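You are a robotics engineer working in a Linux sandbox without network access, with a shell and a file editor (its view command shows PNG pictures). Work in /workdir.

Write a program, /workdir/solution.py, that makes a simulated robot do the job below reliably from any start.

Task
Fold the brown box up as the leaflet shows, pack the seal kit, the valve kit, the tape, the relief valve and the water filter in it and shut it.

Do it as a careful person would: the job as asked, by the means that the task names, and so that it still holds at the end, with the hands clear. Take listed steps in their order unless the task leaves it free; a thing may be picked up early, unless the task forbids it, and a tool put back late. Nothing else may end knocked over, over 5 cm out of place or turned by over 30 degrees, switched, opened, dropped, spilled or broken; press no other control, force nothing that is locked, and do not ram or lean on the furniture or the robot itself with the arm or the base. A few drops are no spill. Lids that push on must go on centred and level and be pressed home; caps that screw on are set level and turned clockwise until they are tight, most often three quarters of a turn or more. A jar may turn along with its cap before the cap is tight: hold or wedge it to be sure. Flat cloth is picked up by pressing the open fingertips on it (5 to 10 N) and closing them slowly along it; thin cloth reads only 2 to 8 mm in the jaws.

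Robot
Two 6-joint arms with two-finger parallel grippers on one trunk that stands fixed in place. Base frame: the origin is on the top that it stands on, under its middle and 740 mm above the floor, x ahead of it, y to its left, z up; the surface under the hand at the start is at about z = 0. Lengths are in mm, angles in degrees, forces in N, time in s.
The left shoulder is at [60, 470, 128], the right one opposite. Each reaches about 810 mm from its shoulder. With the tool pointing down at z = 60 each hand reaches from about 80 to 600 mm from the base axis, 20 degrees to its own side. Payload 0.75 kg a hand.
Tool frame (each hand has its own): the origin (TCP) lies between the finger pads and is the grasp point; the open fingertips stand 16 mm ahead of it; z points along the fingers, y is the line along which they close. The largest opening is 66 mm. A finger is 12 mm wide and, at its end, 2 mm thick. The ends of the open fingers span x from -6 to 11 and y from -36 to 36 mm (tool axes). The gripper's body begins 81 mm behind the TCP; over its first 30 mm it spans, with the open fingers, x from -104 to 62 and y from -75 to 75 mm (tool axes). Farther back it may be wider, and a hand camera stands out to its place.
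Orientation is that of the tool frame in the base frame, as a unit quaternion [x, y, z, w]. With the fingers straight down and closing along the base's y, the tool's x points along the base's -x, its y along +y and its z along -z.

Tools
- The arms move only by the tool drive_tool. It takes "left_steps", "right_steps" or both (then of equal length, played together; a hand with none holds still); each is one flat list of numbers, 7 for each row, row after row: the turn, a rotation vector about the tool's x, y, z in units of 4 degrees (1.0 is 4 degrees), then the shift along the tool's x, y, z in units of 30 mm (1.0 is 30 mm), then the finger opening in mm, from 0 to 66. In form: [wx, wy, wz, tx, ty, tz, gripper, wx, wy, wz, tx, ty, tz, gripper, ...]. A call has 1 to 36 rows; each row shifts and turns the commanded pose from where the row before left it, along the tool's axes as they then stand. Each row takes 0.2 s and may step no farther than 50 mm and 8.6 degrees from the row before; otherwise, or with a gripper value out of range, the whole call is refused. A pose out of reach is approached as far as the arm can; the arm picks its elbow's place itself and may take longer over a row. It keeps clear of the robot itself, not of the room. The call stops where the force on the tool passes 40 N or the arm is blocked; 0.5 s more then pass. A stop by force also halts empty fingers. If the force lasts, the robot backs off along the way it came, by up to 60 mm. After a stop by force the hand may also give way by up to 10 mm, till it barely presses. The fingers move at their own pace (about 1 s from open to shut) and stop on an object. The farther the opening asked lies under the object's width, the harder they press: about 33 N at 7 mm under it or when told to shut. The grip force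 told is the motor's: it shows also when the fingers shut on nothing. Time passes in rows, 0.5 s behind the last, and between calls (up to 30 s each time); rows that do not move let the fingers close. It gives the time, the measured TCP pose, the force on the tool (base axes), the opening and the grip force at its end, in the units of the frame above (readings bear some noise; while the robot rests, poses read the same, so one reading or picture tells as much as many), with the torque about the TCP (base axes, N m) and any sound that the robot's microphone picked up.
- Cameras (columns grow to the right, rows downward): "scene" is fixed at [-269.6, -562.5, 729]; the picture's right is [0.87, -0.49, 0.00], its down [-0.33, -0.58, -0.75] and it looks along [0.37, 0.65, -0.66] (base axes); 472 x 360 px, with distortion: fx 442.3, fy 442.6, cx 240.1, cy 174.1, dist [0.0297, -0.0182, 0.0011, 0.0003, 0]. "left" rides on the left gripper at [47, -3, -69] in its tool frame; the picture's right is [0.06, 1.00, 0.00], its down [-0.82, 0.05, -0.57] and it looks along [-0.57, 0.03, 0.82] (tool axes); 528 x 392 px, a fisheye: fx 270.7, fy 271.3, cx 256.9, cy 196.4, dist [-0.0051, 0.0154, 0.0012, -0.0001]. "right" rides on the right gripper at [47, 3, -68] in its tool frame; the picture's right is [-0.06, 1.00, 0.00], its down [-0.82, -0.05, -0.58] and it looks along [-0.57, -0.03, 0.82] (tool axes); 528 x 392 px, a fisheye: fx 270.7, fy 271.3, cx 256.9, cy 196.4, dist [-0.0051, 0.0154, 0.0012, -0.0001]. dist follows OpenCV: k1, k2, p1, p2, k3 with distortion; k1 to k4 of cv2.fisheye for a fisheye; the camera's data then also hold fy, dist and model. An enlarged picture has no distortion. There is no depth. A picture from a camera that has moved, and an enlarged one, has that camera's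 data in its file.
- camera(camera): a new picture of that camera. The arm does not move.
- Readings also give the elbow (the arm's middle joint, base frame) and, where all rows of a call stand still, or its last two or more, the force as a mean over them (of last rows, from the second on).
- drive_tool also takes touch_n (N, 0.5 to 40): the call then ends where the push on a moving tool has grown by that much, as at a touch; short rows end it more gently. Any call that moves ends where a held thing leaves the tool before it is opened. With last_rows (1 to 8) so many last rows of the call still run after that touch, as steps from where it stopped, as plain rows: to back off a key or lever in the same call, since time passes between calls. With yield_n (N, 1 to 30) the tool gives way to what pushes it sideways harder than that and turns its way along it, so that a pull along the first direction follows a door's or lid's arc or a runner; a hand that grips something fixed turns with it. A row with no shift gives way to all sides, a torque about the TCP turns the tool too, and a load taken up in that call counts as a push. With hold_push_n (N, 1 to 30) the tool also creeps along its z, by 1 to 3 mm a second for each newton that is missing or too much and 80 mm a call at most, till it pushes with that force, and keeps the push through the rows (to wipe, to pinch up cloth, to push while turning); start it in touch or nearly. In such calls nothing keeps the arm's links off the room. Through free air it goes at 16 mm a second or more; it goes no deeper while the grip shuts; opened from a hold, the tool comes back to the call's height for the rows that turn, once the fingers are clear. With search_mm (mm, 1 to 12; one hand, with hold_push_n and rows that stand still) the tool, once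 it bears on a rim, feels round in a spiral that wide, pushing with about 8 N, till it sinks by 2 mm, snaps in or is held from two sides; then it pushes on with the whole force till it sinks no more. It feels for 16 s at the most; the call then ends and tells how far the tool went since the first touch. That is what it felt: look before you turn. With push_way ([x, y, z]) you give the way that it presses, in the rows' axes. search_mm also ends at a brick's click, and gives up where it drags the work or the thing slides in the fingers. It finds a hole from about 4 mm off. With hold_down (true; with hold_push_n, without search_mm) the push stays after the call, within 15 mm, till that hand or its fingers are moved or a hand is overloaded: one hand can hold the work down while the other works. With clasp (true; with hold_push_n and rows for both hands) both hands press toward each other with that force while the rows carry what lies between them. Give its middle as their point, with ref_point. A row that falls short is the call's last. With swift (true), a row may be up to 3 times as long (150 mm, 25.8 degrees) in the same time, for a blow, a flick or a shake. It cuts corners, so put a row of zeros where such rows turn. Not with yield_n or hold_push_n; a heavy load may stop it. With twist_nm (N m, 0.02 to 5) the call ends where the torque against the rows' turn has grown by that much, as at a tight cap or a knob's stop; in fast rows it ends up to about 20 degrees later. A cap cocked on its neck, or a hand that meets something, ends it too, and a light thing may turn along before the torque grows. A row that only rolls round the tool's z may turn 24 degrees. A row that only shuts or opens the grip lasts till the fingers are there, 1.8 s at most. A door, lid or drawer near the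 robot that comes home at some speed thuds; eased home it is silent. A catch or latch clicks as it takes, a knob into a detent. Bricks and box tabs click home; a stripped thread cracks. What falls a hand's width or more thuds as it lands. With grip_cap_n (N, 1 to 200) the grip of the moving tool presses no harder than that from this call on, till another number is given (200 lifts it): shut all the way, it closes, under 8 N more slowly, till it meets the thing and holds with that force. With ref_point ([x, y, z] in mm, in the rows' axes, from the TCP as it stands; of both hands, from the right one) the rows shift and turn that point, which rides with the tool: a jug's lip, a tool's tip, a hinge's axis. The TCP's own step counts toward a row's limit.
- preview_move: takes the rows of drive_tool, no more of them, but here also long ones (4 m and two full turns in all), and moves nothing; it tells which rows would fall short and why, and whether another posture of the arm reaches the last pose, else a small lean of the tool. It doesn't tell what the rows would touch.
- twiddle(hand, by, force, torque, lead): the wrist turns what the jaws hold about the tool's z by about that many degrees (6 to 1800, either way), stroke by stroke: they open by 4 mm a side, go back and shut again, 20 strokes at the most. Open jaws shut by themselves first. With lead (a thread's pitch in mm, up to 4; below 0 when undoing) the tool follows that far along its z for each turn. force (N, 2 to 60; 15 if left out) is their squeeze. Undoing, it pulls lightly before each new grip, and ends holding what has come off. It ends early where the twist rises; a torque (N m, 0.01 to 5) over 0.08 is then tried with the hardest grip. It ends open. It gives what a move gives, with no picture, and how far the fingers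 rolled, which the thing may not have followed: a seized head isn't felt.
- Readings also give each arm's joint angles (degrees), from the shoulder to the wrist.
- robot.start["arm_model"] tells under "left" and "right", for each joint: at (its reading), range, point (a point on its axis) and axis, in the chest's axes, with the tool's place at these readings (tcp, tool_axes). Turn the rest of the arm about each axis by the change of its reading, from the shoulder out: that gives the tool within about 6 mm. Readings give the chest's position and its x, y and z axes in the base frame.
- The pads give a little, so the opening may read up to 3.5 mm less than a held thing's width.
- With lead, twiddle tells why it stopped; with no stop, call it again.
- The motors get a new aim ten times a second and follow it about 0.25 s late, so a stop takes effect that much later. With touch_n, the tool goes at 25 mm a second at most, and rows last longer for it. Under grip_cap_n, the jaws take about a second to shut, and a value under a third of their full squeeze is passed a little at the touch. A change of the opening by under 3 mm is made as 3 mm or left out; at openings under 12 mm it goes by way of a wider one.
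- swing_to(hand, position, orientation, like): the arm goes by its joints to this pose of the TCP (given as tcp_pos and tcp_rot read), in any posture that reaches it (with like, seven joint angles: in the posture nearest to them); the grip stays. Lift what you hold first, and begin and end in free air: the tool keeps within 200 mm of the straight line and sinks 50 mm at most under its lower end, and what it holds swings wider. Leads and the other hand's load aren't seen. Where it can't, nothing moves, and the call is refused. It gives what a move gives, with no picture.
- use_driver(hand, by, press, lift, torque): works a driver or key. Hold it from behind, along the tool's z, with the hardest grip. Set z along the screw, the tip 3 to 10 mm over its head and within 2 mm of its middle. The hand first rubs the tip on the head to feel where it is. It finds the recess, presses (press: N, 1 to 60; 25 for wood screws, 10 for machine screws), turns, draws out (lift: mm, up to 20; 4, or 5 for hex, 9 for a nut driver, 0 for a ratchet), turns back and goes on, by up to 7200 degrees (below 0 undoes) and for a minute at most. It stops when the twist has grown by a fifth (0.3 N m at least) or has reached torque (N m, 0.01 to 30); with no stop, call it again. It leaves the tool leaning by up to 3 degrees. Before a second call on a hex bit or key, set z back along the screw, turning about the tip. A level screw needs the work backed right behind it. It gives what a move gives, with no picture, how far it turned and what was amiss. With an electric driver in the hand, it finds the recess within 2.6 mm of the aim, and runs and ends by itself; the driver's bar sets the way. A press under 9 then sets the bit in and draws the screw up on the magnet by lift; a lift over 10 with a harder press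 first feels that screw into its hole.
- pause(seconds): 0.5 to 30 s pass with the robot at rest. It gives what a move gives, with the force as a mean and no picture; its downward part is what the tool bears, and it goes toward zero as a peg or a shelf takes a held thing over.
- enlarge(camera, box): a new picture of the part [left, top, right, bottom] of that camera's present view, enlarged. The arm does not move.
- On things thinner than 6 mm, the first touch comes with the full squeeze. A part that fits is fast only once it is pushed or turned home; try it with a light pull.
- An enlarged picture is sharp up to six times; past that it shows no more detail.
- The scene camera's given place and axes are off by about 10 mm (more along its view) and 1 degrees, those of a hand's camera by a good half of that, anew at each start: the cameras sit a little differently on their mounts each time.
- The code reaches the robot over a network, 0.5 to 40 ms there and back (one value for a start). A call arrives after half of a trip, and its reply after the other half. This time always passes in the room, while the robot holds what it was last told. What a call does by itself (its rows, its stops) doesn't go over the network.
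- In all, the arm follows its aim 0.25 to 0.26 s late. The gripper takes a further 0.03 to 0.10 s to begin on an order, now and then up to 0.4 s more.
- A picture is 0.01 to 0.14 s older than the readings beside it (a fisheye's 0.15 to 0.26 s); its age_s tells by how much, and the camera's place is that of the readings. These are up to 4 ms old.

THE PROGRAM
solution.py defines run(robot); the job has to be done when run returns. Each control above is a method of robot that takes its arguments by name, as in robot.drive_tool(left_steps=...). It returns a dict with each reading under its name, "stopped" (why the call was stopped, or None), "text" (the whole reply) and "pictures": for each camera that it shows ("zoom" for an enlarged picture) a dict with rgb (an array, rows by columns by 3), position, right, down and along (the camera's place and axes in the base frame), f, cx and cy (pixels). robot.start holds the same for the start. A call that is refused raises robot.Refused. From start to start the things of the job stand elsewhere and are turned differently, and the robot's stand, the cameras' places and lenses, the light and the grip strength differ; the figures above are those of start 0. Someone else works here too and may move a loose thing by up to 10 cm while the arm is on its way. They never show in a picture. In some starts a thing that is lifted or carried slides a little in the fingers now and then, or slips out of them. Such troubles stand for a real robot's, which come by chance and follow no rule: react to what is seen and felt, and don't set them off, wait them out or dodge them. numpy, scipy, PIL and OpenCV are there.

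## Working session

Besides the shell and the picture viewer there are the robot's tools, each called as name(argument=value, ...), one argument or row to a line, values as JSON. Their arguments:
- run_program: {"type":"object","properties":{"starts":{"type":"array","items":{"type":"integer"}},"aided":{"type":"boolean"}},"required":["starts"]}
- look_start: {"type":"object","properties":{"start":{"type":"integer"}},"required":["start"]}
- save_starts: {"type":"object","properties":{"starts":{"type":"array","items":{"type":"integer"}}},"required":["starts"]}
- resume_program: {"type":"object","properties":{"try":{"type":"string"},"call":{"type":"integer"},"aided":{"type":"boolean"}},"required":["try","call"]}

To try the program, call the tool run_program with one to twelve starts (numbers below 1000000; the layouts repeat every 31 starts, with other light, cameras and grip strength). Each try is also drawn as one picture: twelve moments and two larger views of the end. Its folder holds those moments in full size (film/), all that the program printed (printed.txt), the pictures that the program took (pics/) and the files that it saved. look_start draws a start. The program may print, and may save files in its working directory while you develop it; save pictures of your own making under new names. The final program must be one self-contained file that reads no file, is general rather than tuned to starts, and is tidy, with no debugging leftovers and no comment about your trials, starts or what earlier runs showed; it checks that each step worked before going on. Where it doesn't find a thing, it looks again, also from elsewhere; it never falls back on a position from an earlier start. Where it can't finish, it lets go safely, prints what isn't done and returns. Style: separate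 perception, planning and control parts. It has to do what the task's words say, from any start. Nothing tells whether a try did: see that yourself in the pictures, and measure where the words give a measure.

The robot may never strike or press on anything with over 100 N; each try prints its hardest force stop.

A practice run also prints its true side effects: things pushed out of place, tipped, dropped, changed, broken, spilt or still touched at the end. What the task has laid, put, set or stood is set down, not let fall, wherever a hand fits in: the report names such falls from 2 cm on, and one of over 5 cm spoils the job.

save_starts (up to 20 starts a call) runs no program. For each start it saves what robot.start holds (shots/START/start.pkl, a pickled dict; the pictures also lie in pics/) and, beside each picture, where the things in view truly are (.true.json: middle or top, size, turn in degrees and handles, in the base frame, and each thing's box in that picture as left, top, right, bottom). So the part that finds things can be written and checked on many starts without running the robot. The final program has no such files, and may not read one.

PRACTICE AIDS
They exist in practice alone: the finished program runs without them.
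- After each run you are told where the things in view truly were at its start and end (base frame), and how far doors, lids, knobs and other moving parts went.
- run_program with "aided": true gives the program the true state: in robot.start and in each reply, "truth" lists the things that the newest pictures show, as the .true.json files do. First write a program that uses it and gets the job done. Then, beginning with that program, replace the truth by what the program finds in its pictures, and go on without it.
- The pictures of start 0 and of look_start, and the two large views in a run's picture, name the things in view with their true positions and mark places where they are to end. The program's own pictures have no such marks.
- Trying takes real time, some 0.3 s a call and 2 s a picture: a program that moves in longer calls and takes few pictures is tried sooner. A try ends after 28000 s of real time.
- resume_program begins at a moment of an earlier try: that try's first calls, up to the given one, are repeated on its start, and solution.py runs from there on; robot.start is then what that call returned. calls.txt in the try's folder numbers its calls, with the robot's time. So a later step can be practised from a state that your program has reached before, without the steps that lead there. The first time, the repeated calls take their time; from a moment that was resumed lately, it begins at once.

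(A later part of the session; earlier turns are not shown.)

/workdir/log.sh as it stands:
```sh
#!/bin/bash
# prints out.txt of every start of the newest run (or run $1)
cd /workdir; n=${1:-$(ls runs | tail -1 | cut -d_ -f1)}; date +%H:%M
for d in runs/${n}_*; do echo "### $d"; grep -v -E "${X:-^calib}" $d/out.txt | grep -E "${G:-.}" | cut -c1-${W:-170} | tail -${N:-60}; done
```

run_program(
  starts=[49,62,105,109,100,143],
  aided=true,
)

```text
start 49: the program ran to its end; ended at 1146 s after 713 calls; force stops 0; side effects: none; picture: runs/059_start49/film.png
truly, at the start (base frame, mm): brown box middle [60.0, 172.0, 2.0], turned -20.0 degrees; seal kit middle [13.0, -190.0, 22.0], turned -8.0 degrees; brown box inside top [60.0, 174.0, 3.0], turned -20.0 degrees; valve kit middle [3.0, -289.0, 22.0], turned -3.0 degrees; tape middle [112.0, -200.0, 21.0], turned -96.0 degrees; relief valve middle [107.0, -300.0, 23.0], turned -96.0 degrees; water filter middle [197.0, -259.0, 23.0], turned -6.0 degrees; box leaflet middle [395.0, 110.0, 133.0], turned -97.0 degrees; brown box right front ear middle [149.0, 26.0, 2.0], turned to -0.0 degrees (shut 90.0, open 0.0); brown box right side middle [185.0, 128.0, 2.0], turned to 0.0 degrees (shut 90.0, open 0.0); brown box right back ear middle [221.0, 229.0, 2.0], turned to 0.0 degrees (shut 90.0, open 0.0); brown box front wall middle [23.0, 70.0, 2.0], turned to -0.0 degrees (shut 90.0, open 0.0); brown box wall top middle [13.0, 42.0, 2.0], turned to -0.0 degrees (shut 90.0, open 0.0); spares board middle [92.0, -248.0, 6.0], turned -96.0 degrees; brown box inner wall middle [3.0, 14.0, 2.0], turned to 0.0 degrees (shut 90.0, open 0.0); brown box back wall middle [96.0, 274.0, 2.0],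 turned to -0.0 degrees (shut 90.0, open 0.0)
truly, at the end (base frame, mm): brown box inside top [165.0, 47.0, 3.0], turned -1.0 degrees; brown box back wall middle [166.0, 128.0, 28.0], turned to 87.8 degrees (shut 90.0, open 0.0); spares board middle [92.0, -248.0, 6.0], turned -96.0 degrees; brown box left back ear middle [88.0, 124.0, 28.0], turned to 89.5 degrees (shut 90.0, open 0.0); brown box lid middle [165.0, 52.0, 52.0], turned to 94.1 degrees (shut 90.0, open 0.0); brown box wall top middle [164.0, -33.0, 55.0], turned to 79.7 degrees (shut 90.0, open 0.0); box leaflet middle [395.0, 110.0, 133.0], turned -97.0 degrees; brown box front wall middle [164.0, -37.0, 28.0], turned to 89.6 degrees (shut 90.0, open 0.0); brown box inner wall middle [164.0, -30.0, 30.0], turned to 99.4 degrees (shut 90.0, open 0.0); brown box right side middle [271.0, 44.0, 28.0], turned to 91.1 degrees (shut 90.0, open 0.0); brown box lid flap middle [164.0, -25.0, 27.0], turned to 85.8 degrees (shut 90.0, open 0.0); brown box left lid wing middle [65.0, 50.0, 32.0], turned to 95.2 degrees (shut 90.0, open 0.0); brown box left side middle [58.0, 46.0, 28.0], turned to 89.8 degrees (shut 90.0, open 0.0)
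truly, parts that move: brown box right front ear turns from 90 (shut) to 0 (open) degrees: -0 at the start, -69.5 to 150.6 on the way, 89.6 at the end; brown box right side turns from 90 (shut) to 0 (open) degrees: 0 at the start, 0 to 158.2 on the way, 91.1 at the end; brown box right back ear turns from 90 (shut) to 0 (open) degrees: 0 at the start, -69.4 to 154.3 on the way, 89.5 at the end; brown box front wall turns from 90 (shut) to 0 (open) degrees: -0 at the start, -1.8 to 90.3 on the way, 89.6 at the end; brown box wall top turns from 90 (shut) to 0 (open) degrees: -0 at the start, -0.3 to 97.4 on the way, 79.7 at the end; brown box inner wall turns from 90 (shut) to 0 (open) degrees: 0 at the start, 0 to 109.2 on the way, 99.4 at the end; brown box back wall turns from 90 (shut) to 0 (open) degrees: -0 at the start, -1.2 to 90.5 on the way, 87.8 at the end; brown box right lid wing turns from 90 (shut) to 0 (open) degrees: 0 at the start, -1.2 to 158.9 on the way, 93.2 at the end
Trying again: the right side does not stand.
Trying again: a move fell short.
Trying again: a move fell short.
Trying again: the right side does not stand.
Trying again: the left wing has sprung back.

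start 62: the program ran to its end; ended at 860 s after 514 calls; force stops 0; side effects: none; picture: runs/059_start62/film.png
truly, at the start (base frame, mm): brown box middle [79.0, 160.0, 2.0], turned 8.0 degrees; seal kit middle [28.0, -129.0, 22.0], turned -6.0 degrees; brown box inside top [79.0, 162.0, 3.0], turned 8.0 degrees; valve kit middle [21.0, -229.0, 22.0], turned -1.0 degrees; tape middle [127.0, -136.0, 21.0], turned -94.0 degrees; relief valve middle [126.0, -236.0, 23.0], turned -94.0 degrees; water filter middle [214.0, -192.0, 23.0], turned -4.0 degrees; brown box right lid wing middle [169.0, 391.0, 2.0], turned to 0.0 degrees (shut 90.0, open 0.0); brown box right back ear middle [195.0, 286.0, 2.0], turned to 0.0 degrees (shut 90.0, open 0.0); brown box right side middle [211.0, 180.0, 2.0], turned to 0.0 degrees (shut 90.0, open 0.0); box leaflet middle [395.0, 89.0, 133.0], turned -90.0 degrees; brown box lid middle [48.0, 369.0, 2.0], turned to 0.0 degrees (shut 90.0, open 0.0); brown box back wall middle [63.0, 268.0, 2.0], turned to -0.0 degrees (shut 90.0, open 0.0); orange t-shirt middle [617.0, -284.0, 46.0], its own corners (two of the hem, then the upper outer ends) [[518.0, -241.0, 2.0], [550.0, -259.0, 1.0], [520.0, -323.0, 30.0], [520.0, -309.0, 4.0]], the middle of its top edge [675.0, -305.0, 79.0], 12% lying open
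truly, at the end (base frame, mm): brown box middle [174.0, 45.0, 2.0], turned 6.0 degrees; brown box inside top [174.0, 47.0, 3.0], turned 6.0 degrees; brown box back wall middle [166.0, 127.0, 28.0], turned to 87.8 degrees (shut 90.0, open 0.0); spares board middle [109.0, -185.0, 6.0], turned -94.0 degrees; brown box lid middle [174.0, 52.0, 51.0], turned to 94.6 degrees (shut 90.0, open 0.0); brown box left back ear middle [90.0, 115.0, 28.0], turned to 89.5 degrees (shut 90.0, open 0.0); brown box wall top middle [182.0, -33.0, 55.0], turned to 80.2 degrees (shut 90.0, open 0.0); box leaflet middle [398.0, 87.0, 133.0], turned -91.0 degrees; brown box front wall middle [183.0, -37.0, 28.0], turned to 89.6 degrees (shut 90.0, open 0.0); brown box right side middle [280.0, 55.0, 28.0], turned to 91.1 degrees (shut 90.0, open 0.0); brown box inner wall middle [182.0, -30.0, 30.0], turned to 98.9 degrees (shut 90.0, open 0.0); brown box lid flap middle [181.0, -25.0, 26.0], turned to 85.2 degrees (shut 90.0, open 0.0); brown box left lid wing middle [74.0, 39.0, 31.0], turned to 95.2 degrees (shut 90.0, open 0.0); brown box left side middle [69.0, 34.0, 28.0], turned to 90.1 degrees (shut 90.0, open 0.0)
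truly, parts that move: brown box right lid wing turns from 90 (shut) to 0 (open) degrees: 0 at the start, 0 to 172 on the way, 93.9 at the end; brown box right back ear turns from 90 (shut) to 0 (open) degrees: 0 at the start, -68.5 to 155.9 on the way, 89.5 at the end; brown box right side turns from 90 (shut) to 0 (open) degrees: 0 at the start, 0 to 158.1 on the way, 91.1 at the end; brown box lid turns from 90 (shut) to 0 (open) degrees: 0 at the start, -0.6 to 94.6 on the way, 94.6 at the end; brown box back wall turns from 90 (shut) to 0 (open) degrees: -0 at the start, -0.6 to 90.5 on the way, 87.8 at the end; brown box right front ear turns from 90 (shut) to 0 (open) degrees: -0 at the start, -68.5 to 153.2 on the way, 89.6 at the end; brown box front wall turns from 90 (shut) to 0 (open) degrees: -0 at the start, -0.2 to 90.4 on the way, 89.6 at the end; brown box wall top turns from 90 (shut) to 0 (open) degrees: -0 at the start, -0.3 to 97.5 on the way, 80.2 at the end

start 105: the program ran to its end; ended at 605 s after 410 calls; force stops 0; side effects: kit box is still touched; picture: runs/059_start105/film.png
truly, at the start (base frame, mm): brown box middle [67.0, 179.0, 2.0], turned 26.0 degrees; seal kit middle [10.0, -130.0, 22.0], turned -8.0 degrees; brown box inside top [67.0, 181.0, 3.0], turned 26.0 degrees; valve kit middle [1.0, -230.0, 22.0], turned -3.0 degrees; tape middle [110.0, -140.0, 21.0], turned -96.0 degrees; relief valve middle [105.0, -240.0, 23.0], turned -96.0 degrees; water filter middle [195.0, -198.0, 23.0], turned -6.0 degrees; box leaflet middle [372.0, -34.0, 133.0], turned -93.0 degrees; brown box inner wall middle [140.0, 28.0, 2.0], turned to -0.0 degrees (shut 90.0, open 0.0); brown box right front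 ear middle [234.0, 140.0, 2.0], turned to -0.0 degrees (shut 90.0, open 0.0); brown box wall top middle [127.0, 55.0, 2.0], turned to -0.0 degrees (shut 90.0, open 0.0); brown box front wall middle [114.0, 82.0, 2.0], turned to -0.0 degrees (shut 90.0, open 0.0); spares board middle [90.0, -188.0, 6.0], turned -96.0 degrees; brown box right side middle [187.0, 237.0, 2.0], turned to 0.0 degrees (shut 90.0, open 0.0); orange t-shirt middle [616.0, -284.0, 46.0], its own corners (two of the hem, then the upper outer ends) [[518.0, -241.0, 2.0], [550.0, -260.0, 1.0], [520.0, -324.0, 30.0], [520.0, -309.0, 4.0]], the middle of its top edge [675.0, -305.0, 79.0], 12% lying open; brown box left side middle [-53.0, 122.0, 2.0], turned to 0.0 degrees (shut 90.0, open 0.0)
truly, at the end (base frame, mm): brown box middle [162.0, 36.0, 2.0], turned -2.0 degrees; seal kit middle [10.0, -130.0, 22.0], turned -8.0 degrees; brown box inside top [163.0, 37.0, 3.0], turned -2.0 degrees; valve kit middle [1.0, -230.0, 22.0], turned -3.0 degrees; tape middle [110.0, -140.0, 21.0], turned -96.0 degrees; relief valve middle [105.0, -240.0, 23.0], turned -96.0 degrees; water filter middle [195.0, -198.0, 23.0], turned -6.0 degrees; brown box back wall middle [166.0, 144.0, 2.0], turned to 0.1 degrees (shut 90.0, open 0.0); brown box right back ear middle [241.0, 111.0, 27.0], turned to 91.0 degrees (shut 90.0, open 0.0); brown box left back ear middle [88.0, 116.0, 28.0], turned to 90.2 degrees (shut 90.0, open 0.0); brown box right side middle [268.0, 32.0, 28.0], turned to 91.3 degrees (shut 90.0, open 0.0); brown box left side middle [56.0, 39.0, 28.0], turned to 89.9 degrees (shut 90.0, open 0.0); brown box inner wall middle [160.0, -39.0, 30.0], turned to 99.1 degrees (shut 90.0, open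 0.0); brown box front wall middle [160.0, -46.0, 28.0], turned to 89.6 degrees (shut 90.0, open 0.0); brown box wall top middle [160.0, -43.0, 55.0], turned to 80.0 degrees (shut 90.0, open 0.0); brown box lid middle [168.0, 238.0, 37.0], turned to 27.3 degrees (shut 90.0, open 0.0)
truly, parts that move: brown box inner wall turns from 90 (shut) to 0 (open) degrees: -0 at the start, -0.5 to 108.8 on the way, 99.1 at the end; brown box right front ear turns from 90 (shut) to 0 (open) degrees: -0 at the start, -69.1 to 150.7 on the way, 89.6 at the end; brown box wall top turns from 90 (shut) to 0 (open) degrees: -0 at the start, -0.6 to 97.3 on the way, 80 at the end; brown box front wall turns from 90 (shut) to 0 (open) degrees: -0 at the start, -0.2 to 90.1 on the way, 89.6 at the end; brown box right side turns from 90 (shut) to 0 (open) degrees: 0 at the start, 0 to 158.1 on the way, 91.3 at the end; brown box left side turns from 90 (shut) to 0 (open) degrees: 0 at the start, 0 to 156.6 on the way, 89.9 at the end; brown box right back ear turns from 90 (shut) to 0 (open) degrees: 0 at the start, -69 to 155.7 on the way, 91 at the end; brown box back wall turns from 90 (shut) to 0 (open) degrees: -0 at the start, -1.5 to 0.7 on the way, 0.1 at the end
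Trying again: the left hand has no room to work.
Trying again: the left hand has no room to work.
Trying again: the left hand has no room to work.
Trying again: the left hand has no room to work.

start 109: the program ran to its end; ended at 789 s after 467 calls; force stops 0; side effects: none; picture: runs/059_start109/film.png
truly, at the start (base frame, mm): brown box middle [192.0, -58.0, 2.0], turned 170.0 degrees; seal kit middle [236.0, 209.0, 22.0], turned 178.0 degrees; brown box inside top [192.0, -60.0, 3.0], turned 170.0 degrees; valve kit middle [236.0, 309.0, 22.0], turned -177.0 degrees; tape middle [136.0, 209.0, 21.0], turned 90.0 degrees; relief valve middle [131.0, 309.0, 23.0], turned 90.0 degrees; water filter middle [46.0, 259.0, 23.0], turned -180.0 degrees; brown box left front ear middle [342.0, 23.0, 2.0], turned to -0.0 degrees (shut 90.0, open 0.0); brown box front wall middle [212.0, 48.0, 2.0], turned to -0.0 degrees (shut 90.0, open 0.0); brown box left side middle [323.0, -82.0, 2.0], turned to 0.0 degrees (shut 90.0, open 0.0); brown box wall top middle [217.0, 77.0, 2.0], turned to -0.0 degrees (shut 90.0, open 0.0); brown box inner wall middle [222.0, 106.0, 2.0], turned to -0.0 degrees (shut 90.0, open 0.0); brown box left back ear middle [304.0, -188.0, 2.0], turned to 0.0 degrees (shut 90.0, open 0.0); brown box back wall middle [173.0, -165.0, 2.0], turned to -0.0 degrees (shut 90.0, open 0.0); brown box right front ear middle [81.0, 71.0, 2.0], turned to -0.0 degrees (shut 90.0, open 0.0); brown box right side middle [61.0, -35.0, 2.0], turned to 0.0 degrees (shut 90.0, open 0.0)
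truly, at the end (base frame, mm): brown box middle [177.0, -45.0, 2.0], turned 175.0 degrees; seal kit middle [231.0, -84.0, 13.0], turned -95.0 degrees; brown box inside top [177.0, -47.0, 3.0], turned 175.0 degrees; valve kit middle [123.0, -71.0, 13.0], turned 85.0 degrees; tape middle [194.0, -8.0, 12.0], turned 91.0 degrees; relief valve middle [127.0, -6.0, 14.0], turned -96.0 degrees; water filter middle [177.0, -81.0, 14.0], turned 174.0 degrees; brown box lid flap middle [171.0, -107.0, 207.0], turned to 33.5 degrees (shut 90.0, open 0.0); brown box lid middle [168.0, -141.0, 118.0], turned to 52.2 degrees (shut 90.0, open 0.0); brown box left lid wing middle [271.0, -130.0, 116.0], turned to 92.9 degrees (shut 90.0, open 0.0); brown box right lid wing middle [70.0, -111.0, 116.0], turned to 94.6 degrees (shut 90.0, open 0.0); spares board middle [151.0, 259.0, 6.0], turned 90.0 degrees; brown box back wall middle [168.0, -143.0, 22.0], turned to 51.6 degrees (shut 90.0, open 0.0); brown box left back ear middle [246.0, -131.0, 27.0], turned to 89.1 degrees (shut 90.0, open 0.0); brown box right back ear middle [94.0, -117.0, 27.0], turned to 88.6 degrees (shut 90.0, open 0.0); brown box wall top middle [184.0, 33.0, 55.0], turned to 80.5 degrees (shut 90.0, open 0.0)
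truly, parts that move: brown box left front ear turns from 90 (shut) to 0 (open) degrees: -0 at the start, -70.4 to 151.1 on the way, 89.6 at the end; brown box front wall turns from 90 (shut) to 0 (open) degrees: -0 at the start, -0.5 to 90.5 on the way, 89.6 at the end; brown box left side turns from 90 (shut) to 0 (open) degrees: 0 at the start, 0 to 158.5 on the way, 91.3 at the end; brown box wall top turns from 90 (shut) to 0 (open) degrees: -0 at the start, -0.6 to 97.6 on the way, 80.5 at the end; brown box inner wall turns from 90 (shut) to 0 (open) degrees: -0 at the start, -0.5 to 110.4 on the way, 98.6 at the end; brown box left back ear turns from 90 (shut) to 0 (open) degrees: 0 at the start, -70.3 to 154.6 on the way, 89.1 at the end; brown box back wall turns from 90 (shut) to 0 (open) degrees: -0 at the start, -1.2 to 90.6 on the way, 51.6 at the end; brown box right front ear turns from 90 (shut) to 0 (open) degrees: -0 at the start, -68.3 to 150.2 on the way, 89.6 at the end

start 100: the program ran to its end; ended at 981 s after 590 calls; force stops 2, the hardest at 46 N; side effects: none; picture: runs/059_start100/film.png
truly, at the start (base frame, mm): brown box middle [32.0, 149.0, 2.0], turned 0.0 degrees; seal kit middle [20.0, -194.0, 22.0], turned -12.0 degrees; brown box inside top [32.0, 151.0, 3.0], turned 0.0 degrees; valve kit middle [4.0, -292.0, 22.0], turned -7.0 degrees; tape middle [119.0, -210.0, 21.0], turned -100.0 degrees; relief valve middle [107.0, -310.0, 23.0], turned -100.0 degrees; water filter middle [199.0, -275.0, 23.0], turned -10.0 degrees; brown box right lid wing middle [155.0, 364.0, 2.0], turned to 0.0 degrees (shut 90.0, open 0.0); spares board middle [96.0, -257.0, 6.0], turned -100.0 degrees; brown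 box right back ear middle [165.0, 257.0, 2.0], turned to 0.0 degrees (shut 90.0, open 0.0); orange t-shirt middle [616.0, -284.0, 46.0], its own corners (two of the hem, then the upper outer ends) [[518.0, -241.0, 2.0], [550.0, -260.0, 1.0], [520.0, -324.0, 30.0], [520.0, -309.0, 4.0]], the middle of its top edge [675.0, -305.0, 79.0], 12% lying open; brown box lid middle [33.0, 361.0, 2.0], turned to 0.0 degrees (shut 90.0, open 0.0)
truly, at the end (base frame, mm): brown box middle [176.0, 26.0, 2.0], turned 5.0 degrees; seal kit middle [123.0, 59.0, 13.0], turned -84.0 degrees; brown box inside top [176.0, 27.0, 3.0], turned 5.0 degrees; valve kit middle [232.0, 68.0, 13.0], turned -86.0 degrees; tape middle [177.0, -8.0, 12.0], turned -99.0 degrees; relief valve middle [237.0, 4.0, 14.0], turned -85.0 degrees; water filter middle [175.0, 67.0, 14.0], turned 3.0 degrees; brown box lid flap middle [156.0, 241.0, 167.0], turned to 61.4 degrees (shut 90.0, open 0.0); brown box right lid wing middle [266.0, 198.0, 102.0], turned to 78.6 degrees (shut 90.0, open 0.0); brown box lid middle [160.0, 201.0, 87.0], turned to 21.3 degrees (shut 90.0, open 0.0); brown box left lid wing middle [61.0, 178.0, 102.0], turned to 93.6 degrees (shut 90.0, open 0.0); spares board middle [96.0, -257.0, 6.0], turned -100.0 degrees; brown box right back ear middle [246.0, 110.0, 29.0], turned to 91.8 degrees (shut 90.0, open 0.0); brown box back wall middle [166.0, 130.0, 15.0], turned to 29.5 degrees (shut 90.0, open 0.0); brown box wall top middle [183.0, -52.0, 55.0], turned to 80.0 degrees (shut 90.0, open 0.0); brown box left back ear middle [92.0, 97.0, 28.0], turned to 88.8 degrees (shut 90.0, open 0.0)
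truly, parts that move: brown box right lid wing turns from 90 (shut) to 0 (open) degrees: 0 at the start, -0.1 to 157.8 on the way, 78.6 at the end; brown box right back ear turns from 90 (shut) to 0 (open) degrees: 0 at the start, -69.2 to 156.5 on the way, 91.8 at the end; brown box lid turns from 90 (shut) to 0 (open) degrees: 0 at the start, -1 to 56.7 on the way, 21.3 at the end; brown box right side turns from 90 (shut) to 0 (open) degrees: 0 at the start, 0 to 158.1 on the way, 88.6 at the end; brown box back wall turns from 90 (shut) to 0 (open) degrees: -0 at the start, -0.3 to 85.5 on the way, 29.5 at the end; brown box right front ear turns from 90 (shut) to 0 (open) degrees: -0 at the start, -69.3 to 152.8 on the way, 89.9 at the end; brown box front wall turns from 90 (shut) to 0 (open) degrees: -0 at the start, -0.2 to 90.5 on the way, 89.6 at the end; brown box left back ear turns from 90 (shut) to 0 (open) degrees: 0 at the start, -65.7 to 151 on the way, 88.8 at the end
Trying again: stopped in row 7 (left hand): the force on the tool passed its limit at 46 N (the readings are from after the stop); the commanded pose is now the measured one.
Trying again: stopped in row 3 (left hand): the force on the tool passed its limit at 46 N (the readings are from after the stop); the commanded pose is now the measured one.
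Trying again: the lid is not down.

start 143: the program ran to its end; ended at 878 s after 539 calls; force stops 2, the hardest at 46 N; side effects: none; picture: runs/059_start143/film.png
truly, at the start (base frame, mm): brown box middle [91.0, 187.0, 2.0], turned 1.0 degrees; seal kit middle [28.0, -139.0, 22.0], turned -4.0 degrees; brown box inside top [91.0, 189.0, 3.0], turned 1.0 degrees; valve kit middle [24.0, -239.0, 22.0], turned 1.0 degrees; tape middle [128.0, -142.0, 21.0], turned -92.0 degrees; relief valve middle [129.0, -242.0, 23.0], turned -92.0 degrees; water filter middle [216.0, -195.0, 23.0], turned -2.0 degrees; box leaflet middle [399.0, 113.0, 133.0], turned -86.0 degrees; brown box right front ear middle [225.0, 81.0, 2.0], turned to -0.0 degrees (shut 90.0, open 0.0); brown box inner wall middle [92.0, 20.0, 2.0], turned to -0.0 degrees (shut 90.0, open 0.0); brown box wall top middle [92.0, 49.0, 2.0], turned to -0.0 degrees (shut 90.0, open 0.0); brown box right side middle [224.0, 189.0, 2.0], turned to 0.0 degrees (shut 90.0, open 0.0); brown box front wall middle [92.0, 79.0, 2.0], turned to -0.0 degrees (shut 90.0, open 0.0); spares board middle [111.0, -192.0, 6.0], turned -92.0 degrees; brown box right back ear middle [223.0, 296.0, 2.0], turned to 0.0 degrees (shut 90.0, open 0.0); brown box left front ear middle [-41.0, 79.0, 2.0], turned to -0.0 degrees (shut 90.0, open 0.0)
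truly, at the end (base frame, mm): brown box middle [169.0, 111.0, 2.0], turned 0.0 degrees; seal kit middle [109.0, 102.0, 13.0], turned 105.0 degrees; brown box inside top [169.0, 112.0, 3.0], turned 0.0 degrees; valve kit middle [226.0, 144.0, 13.0], turned -90.0 degrees; tape middle [165.0, 71.0, 12.0], turned -93.0 degrees; relief valve middle [228.0, 72.0, 14.0], turned -92.0 degrees; water filter middle [170.0, 146.0, 14.0], turned 0.0 degrees; brown box lid flap middle [169.0, 204.0, 176.0], turned to 74.9 degrees (shut 90.0, open 0.0); brown box lid middle [169.0, 234.0, 96.0], turned to 75.7 degrees (shut 90.0, open 0.0); brown box right lid wing middle [279.0, 215.0, 98.0], turned to 65.0 degrees (shut 90.0, open 0.0); brown box left lid wing middle [67.0, 213.0, 97.0], turned to 91.7 degrees (shut 90.0, open 0.0); brown box right back ear middle [245.0, 188.0, 27.0], turned to 91.0 degrees (shut 90.0, open 0.0); brown box back wall middle [169.0, 217.0, 11.0], turned to 20.3 degrees (shut 90.0, open 0.0); brown box left back ear middle [92.0, 186.0, 27.0], turned to 94.8 degrees (shut 90.0, open 0.0); spares board middle [111.0, -192.0, 6.0], turned -92.0 degrees; brown box right side middle [275.0, 111.0, 28.0], turned to 91.4 degrees (shut 90.0, open 0.0)
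truly, parts that move: brown box right front ear turns from 90 (shut) to 0 (open) degrees: -0 at the start, -69.4 to 152.9 on the way, 89.6 at the end; brown box inner wall turns from 90 (shut) to 0 (open) degrees: -0 at the start, -1.6 to 110.9 on the way, 99.7 at the end; brown box wall top turns from 90 (shut) to 0 (open) degrees: -0 at the start, -0.2 to 96.7 on the way, 79.4 at the end; brown box right side turns from 90 (shut) to 0 (open) degrees: 0 at the start, 0 to 158.2 on the way, 91.4 at the end; brown box front wall turns from 90 (shut) to 0 (open) degrees: -0 at the start, -1.1 to 90.5 on the way, 89.6 at the end; brown box right back ear turns from 90 (shut) to 0 (open) degrees: 0 at the start, -69.4 to 155.1 on the way, 91 at the end; brown box left front ear turns from 90 (shut) to 0 (open) degrees: -0 at the start, -68.8 to 150.9 on the way, 89.6 at the end; brown box back wall turns from 90 (shut) to 0 (open) degrees: -0 at the start, -0.3 to 86.8 on the way, 20.3 at the end
Trying again: stopped in row 6 (left hand): the force on the tool passed its limit at 46 N (the readings are from after the stop); the commanded pose is now the measured one.
Trying again: stopped in row 4 (left hand): the force on the tool passed its limit at 40 N (the readings are from after the stop); the commanded pose is now the measured one.
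```

```bash
cd /workdir && cat /tmp/dryall.txt | cut -c1-150; G="^(ready|TROUBLE|EXC|real|calib)" X=zzz W=230 N=14 ./log.sh
```

```text
0: b0 -2.4@s10 -3.8@s11 4.0@s14
1: -2.4@s10 -2.1@s11
2: -2.4@s10 -2.1@s11
3: b9 -2.3@s10 -2.0@s11
4: 0.5@s10
5: -2.4@s10 -7.1@s11 -7.1@s11 -7.1@s11 -7.1@s11 -7.1@s11 EXC choose:1486 < _dch:2406 < fold_wing:2028 < attempt:2254 < go:2382 < exp:2409 < run:235
6: -2.4@s10 -2.1@s11
7: -2.4@s10 -2.1@s11
8: b7 -2.5@s10 -8.4@s11 -8.4@s11 -8.4@s11 -8.4@s11 -8.4@s11 EXC choose:1486 < _dch:2406 < fold_wing:2028 < attempt:2254 < go:2382 < exp:2409 < run:235
9: b8 -2.4@s10 -2.1@s11 4.7@s14
10: -2.3@s10 -2.4@s11
11: -2.4@s10 -2.1@s11
12: b3 -2.5@s10 -2.4@s11
13: b8 0.5@s10
14: b8 -2.2@s10 -1.9@s11
15: b12 -2.5@s10 -2.4@s11
16: -2.4@s10 -2.1@s11
17: b4 -2.4@s10 -2.1@s11
18: b8 -2.4@s10 -2.2@s11
19: -1.3@cal b4 -2.3@s10 -11.0@s11 -11.1@s11 -11.1@s11 -11.1@s11 -11.1@s11 EXC choose:1486 < _dch:2406 < fold_wing:2028 < attempt:2254 < go:2382 < exp
20: b13 -2.4@s10 -2.2@s11
21: b7 -2.4@s10 -2.1@s11 4.3@s14
22: 2.2@cal b13 -2.2@s10 -1.9@s11
23: b11 -2.3@s10 -2.5@s11
24: b12 -2.4@s10 -2.2@s11
25: b4 -2.3@s10 -2.1@s11
26: b10 -2.4@s10 -2.1@s11
27: b8 -2.3@s10 -10.0@s11 -10.1@s11 -10.1@s11 -10.1@s11 -10.1@s11 EXC choose:1486 < _dch:2406 < fold_wing:2028 < attempt:2254 < go:2382 < exp:2409 < r
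28: -2.2@s10 -7.4@s11 -7.7@s11 -7.7@s11 -7.7@s11 -7.7@s11 EXC choose:1486 < _dch:2406 < fold_wing:2028 < attempt:2254 < go:2382 < exp:2409 < run:235
29: -2.3@s10 -2.5@s11
30: b8 -2.4@s10 -2.1@s11 4.7@s14

17:33
### runs/059_start100
calib [183, 134, 85, 201, 133, 185, 141, 163, 186] 0.2
ready [-0.8  0.7 -0.4] ('leaflet', array([435.4,  40.8, -90.2])) ('board', array([ -2.2,  -0.5, 180.1]))
TROUBLE #494 stopped in row 7 (left hand): the force on the tool passed its limit at 46 N (the readings | play < follow < tuck_lid < shut [179 22 4] rim=80 inner=99 back~34 lid=39 flap=63 rw=87 lw=94
TROUBLE #520 stopped in row 3 (left hand): the force on the tool passed its limit at 46 N (the readings | play < follow < tuck_lid < shut [179 24 3] rim=80 inner=99 back~85 lid=56 flap=63 rw=79 lw=94
TROUBLE #564 the lid is not down | shut [176 26 5] rim=80 inner=99 back=30 lid=21 flap~61 rw~79 lw~94
real 1795 cpu 69 [176 26 5] rim=80 inner~99 back=30 lid=21 flap=61 rw=79 lw=94
### runs/059_start105
calib [58, 145, 99, 80, 93, 141, 92, 52, 109, 171] 0.25
ready [7.1 0.8 0.1] ('leaflet', array([ 7.2,  2.4, -0.5])) ('board', array([8.1, 1.8, 0.6]))
TROUBLE #334 the left hand has no room to work | choose < _dch < fold_wing [162 33 -2] rim=80 inner=99 lid=27 flap~1 rw~-1
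TROUBLE #353 the left hand has no room to work | choose < _dch < fold_wing [162 33 -2] rim=80 inner=99 lid=27 flap~1 rw~-1
TROUBLE #372 the left hand has no room to work | choose < _dch < fold_wing [162 34 -2] rim=80 inner=99 lid=27 flap~1 rw~-1
TROUBLE #391 the left hand has no room to work | choose < _dch < fold_wing [163 35 -2] rim=80 inner=99 lid=27 flap~1 rw~-1
TROUBLE #410 the left hand has no room to work | choose < _dch < fold_wing [162 36 -2] rim=80 inner=99 lid=27 flap~1 rw~-1
EXC choose:1486 < _dch:2406 < fold_wing:2028 < attempt:2254 < go:2382 < exp:2409 < run:2351 <run_path>.Trouble: the left hand has no room to work
real 1119 cpu 52 [162 36 -2] rim=80 inner=99 lid=27 flap~1 rw~-1
### runs/059_start109
calib [153, 144, 235, 154, 169, 183, 181, 126, 144, 128] 0.21
ready [-3.9  0.2 -0.3] ('leaflet', array([-195.3,  -23.9,   96.2])) ('board', array([  -6. ,   -1.5, -179.4]))
real 1393 cpu 54 [177 -45 175] rim=80 inner~99 back=52 lid=52 flap=34 rw=95 lw=93
### runs/059_start143
calib [105, 179, 89, 118, 138, 171, 222, 157, 122, 114] 0.18
ready [-3.6 -0.9  0. ] ('leaflet', array([ 0.3, -0.7, -0.7])) ('board', array([-0.4, -0.5,  0.4]))
TROUBLE #464 stopped in row 6 (left hand): the force on the tool passed its limit at 46 N (the readings | play < follow < tuck_lid < shut [169 33 4] rim=79 inner=100 back~32 lid=39 flap=64 rw=76 lw=92
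TROUBLE #490 stopped in row 4 (left hand): the force on the tool passed its limit at 40 N (the readings | play < follow < tuck_lid < shut [171 32 3] rim=79 inner=100 back~87 lid=76 flap=66 rw=75 lw=96
real 1545 cpu 63 [169 111 0] rim~79 inner~100 back=20 lid=76 flap=75 rw=65 lw=92 lbe=95
### runs/059_start49
calib [112, 128, 114, 116, 134, 140, 57, 124] 0.21
ready [-1.8  0.4  0.4] ('leaflet', array([-2.3,  1.2,  0.7])) ('board', array([ -0.8,   1.1, 180.3]))
TROUBLE #90 the right side does not stand | fold_side [60 172 -18] 
TROUBLE #106 a move fell short | play < follow < hold < take_stand < _dts < fold_side [60 173 -18] 
TROUBLE #117 a move fell short | play < try_travel < travel < approach < take_stand < _dts < fold_side [60 173 -18] 
TROUBLE #181 the right side does not stand | fold_side [62 172 -15] 
TROUBLE #506 the left wing has sprung back | fold_wing [164 33 3] rim=80 inner=100 back=35 lid~6 flap~-1 lw=96
real 2375 cpu 83 [165 45 -1] rim=80 inner~99 back=88 lid=94 flap~86 rw=93 lw~95
### runs/059_start62
calib [148, 191, 103, 196, 80, 98, 199, 170, 180] 0.26
ready [-3.6  0.2  0.8] ('leaflet', array([-3.1,  3.2,  0.8])) ('board', array([-0.2,  0.6,  0.5]))
real 1566 cpu 60 [174 45 6] rim=80 inner~99 back=88 lid=95 flap~85 rw=94 lw~95
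```

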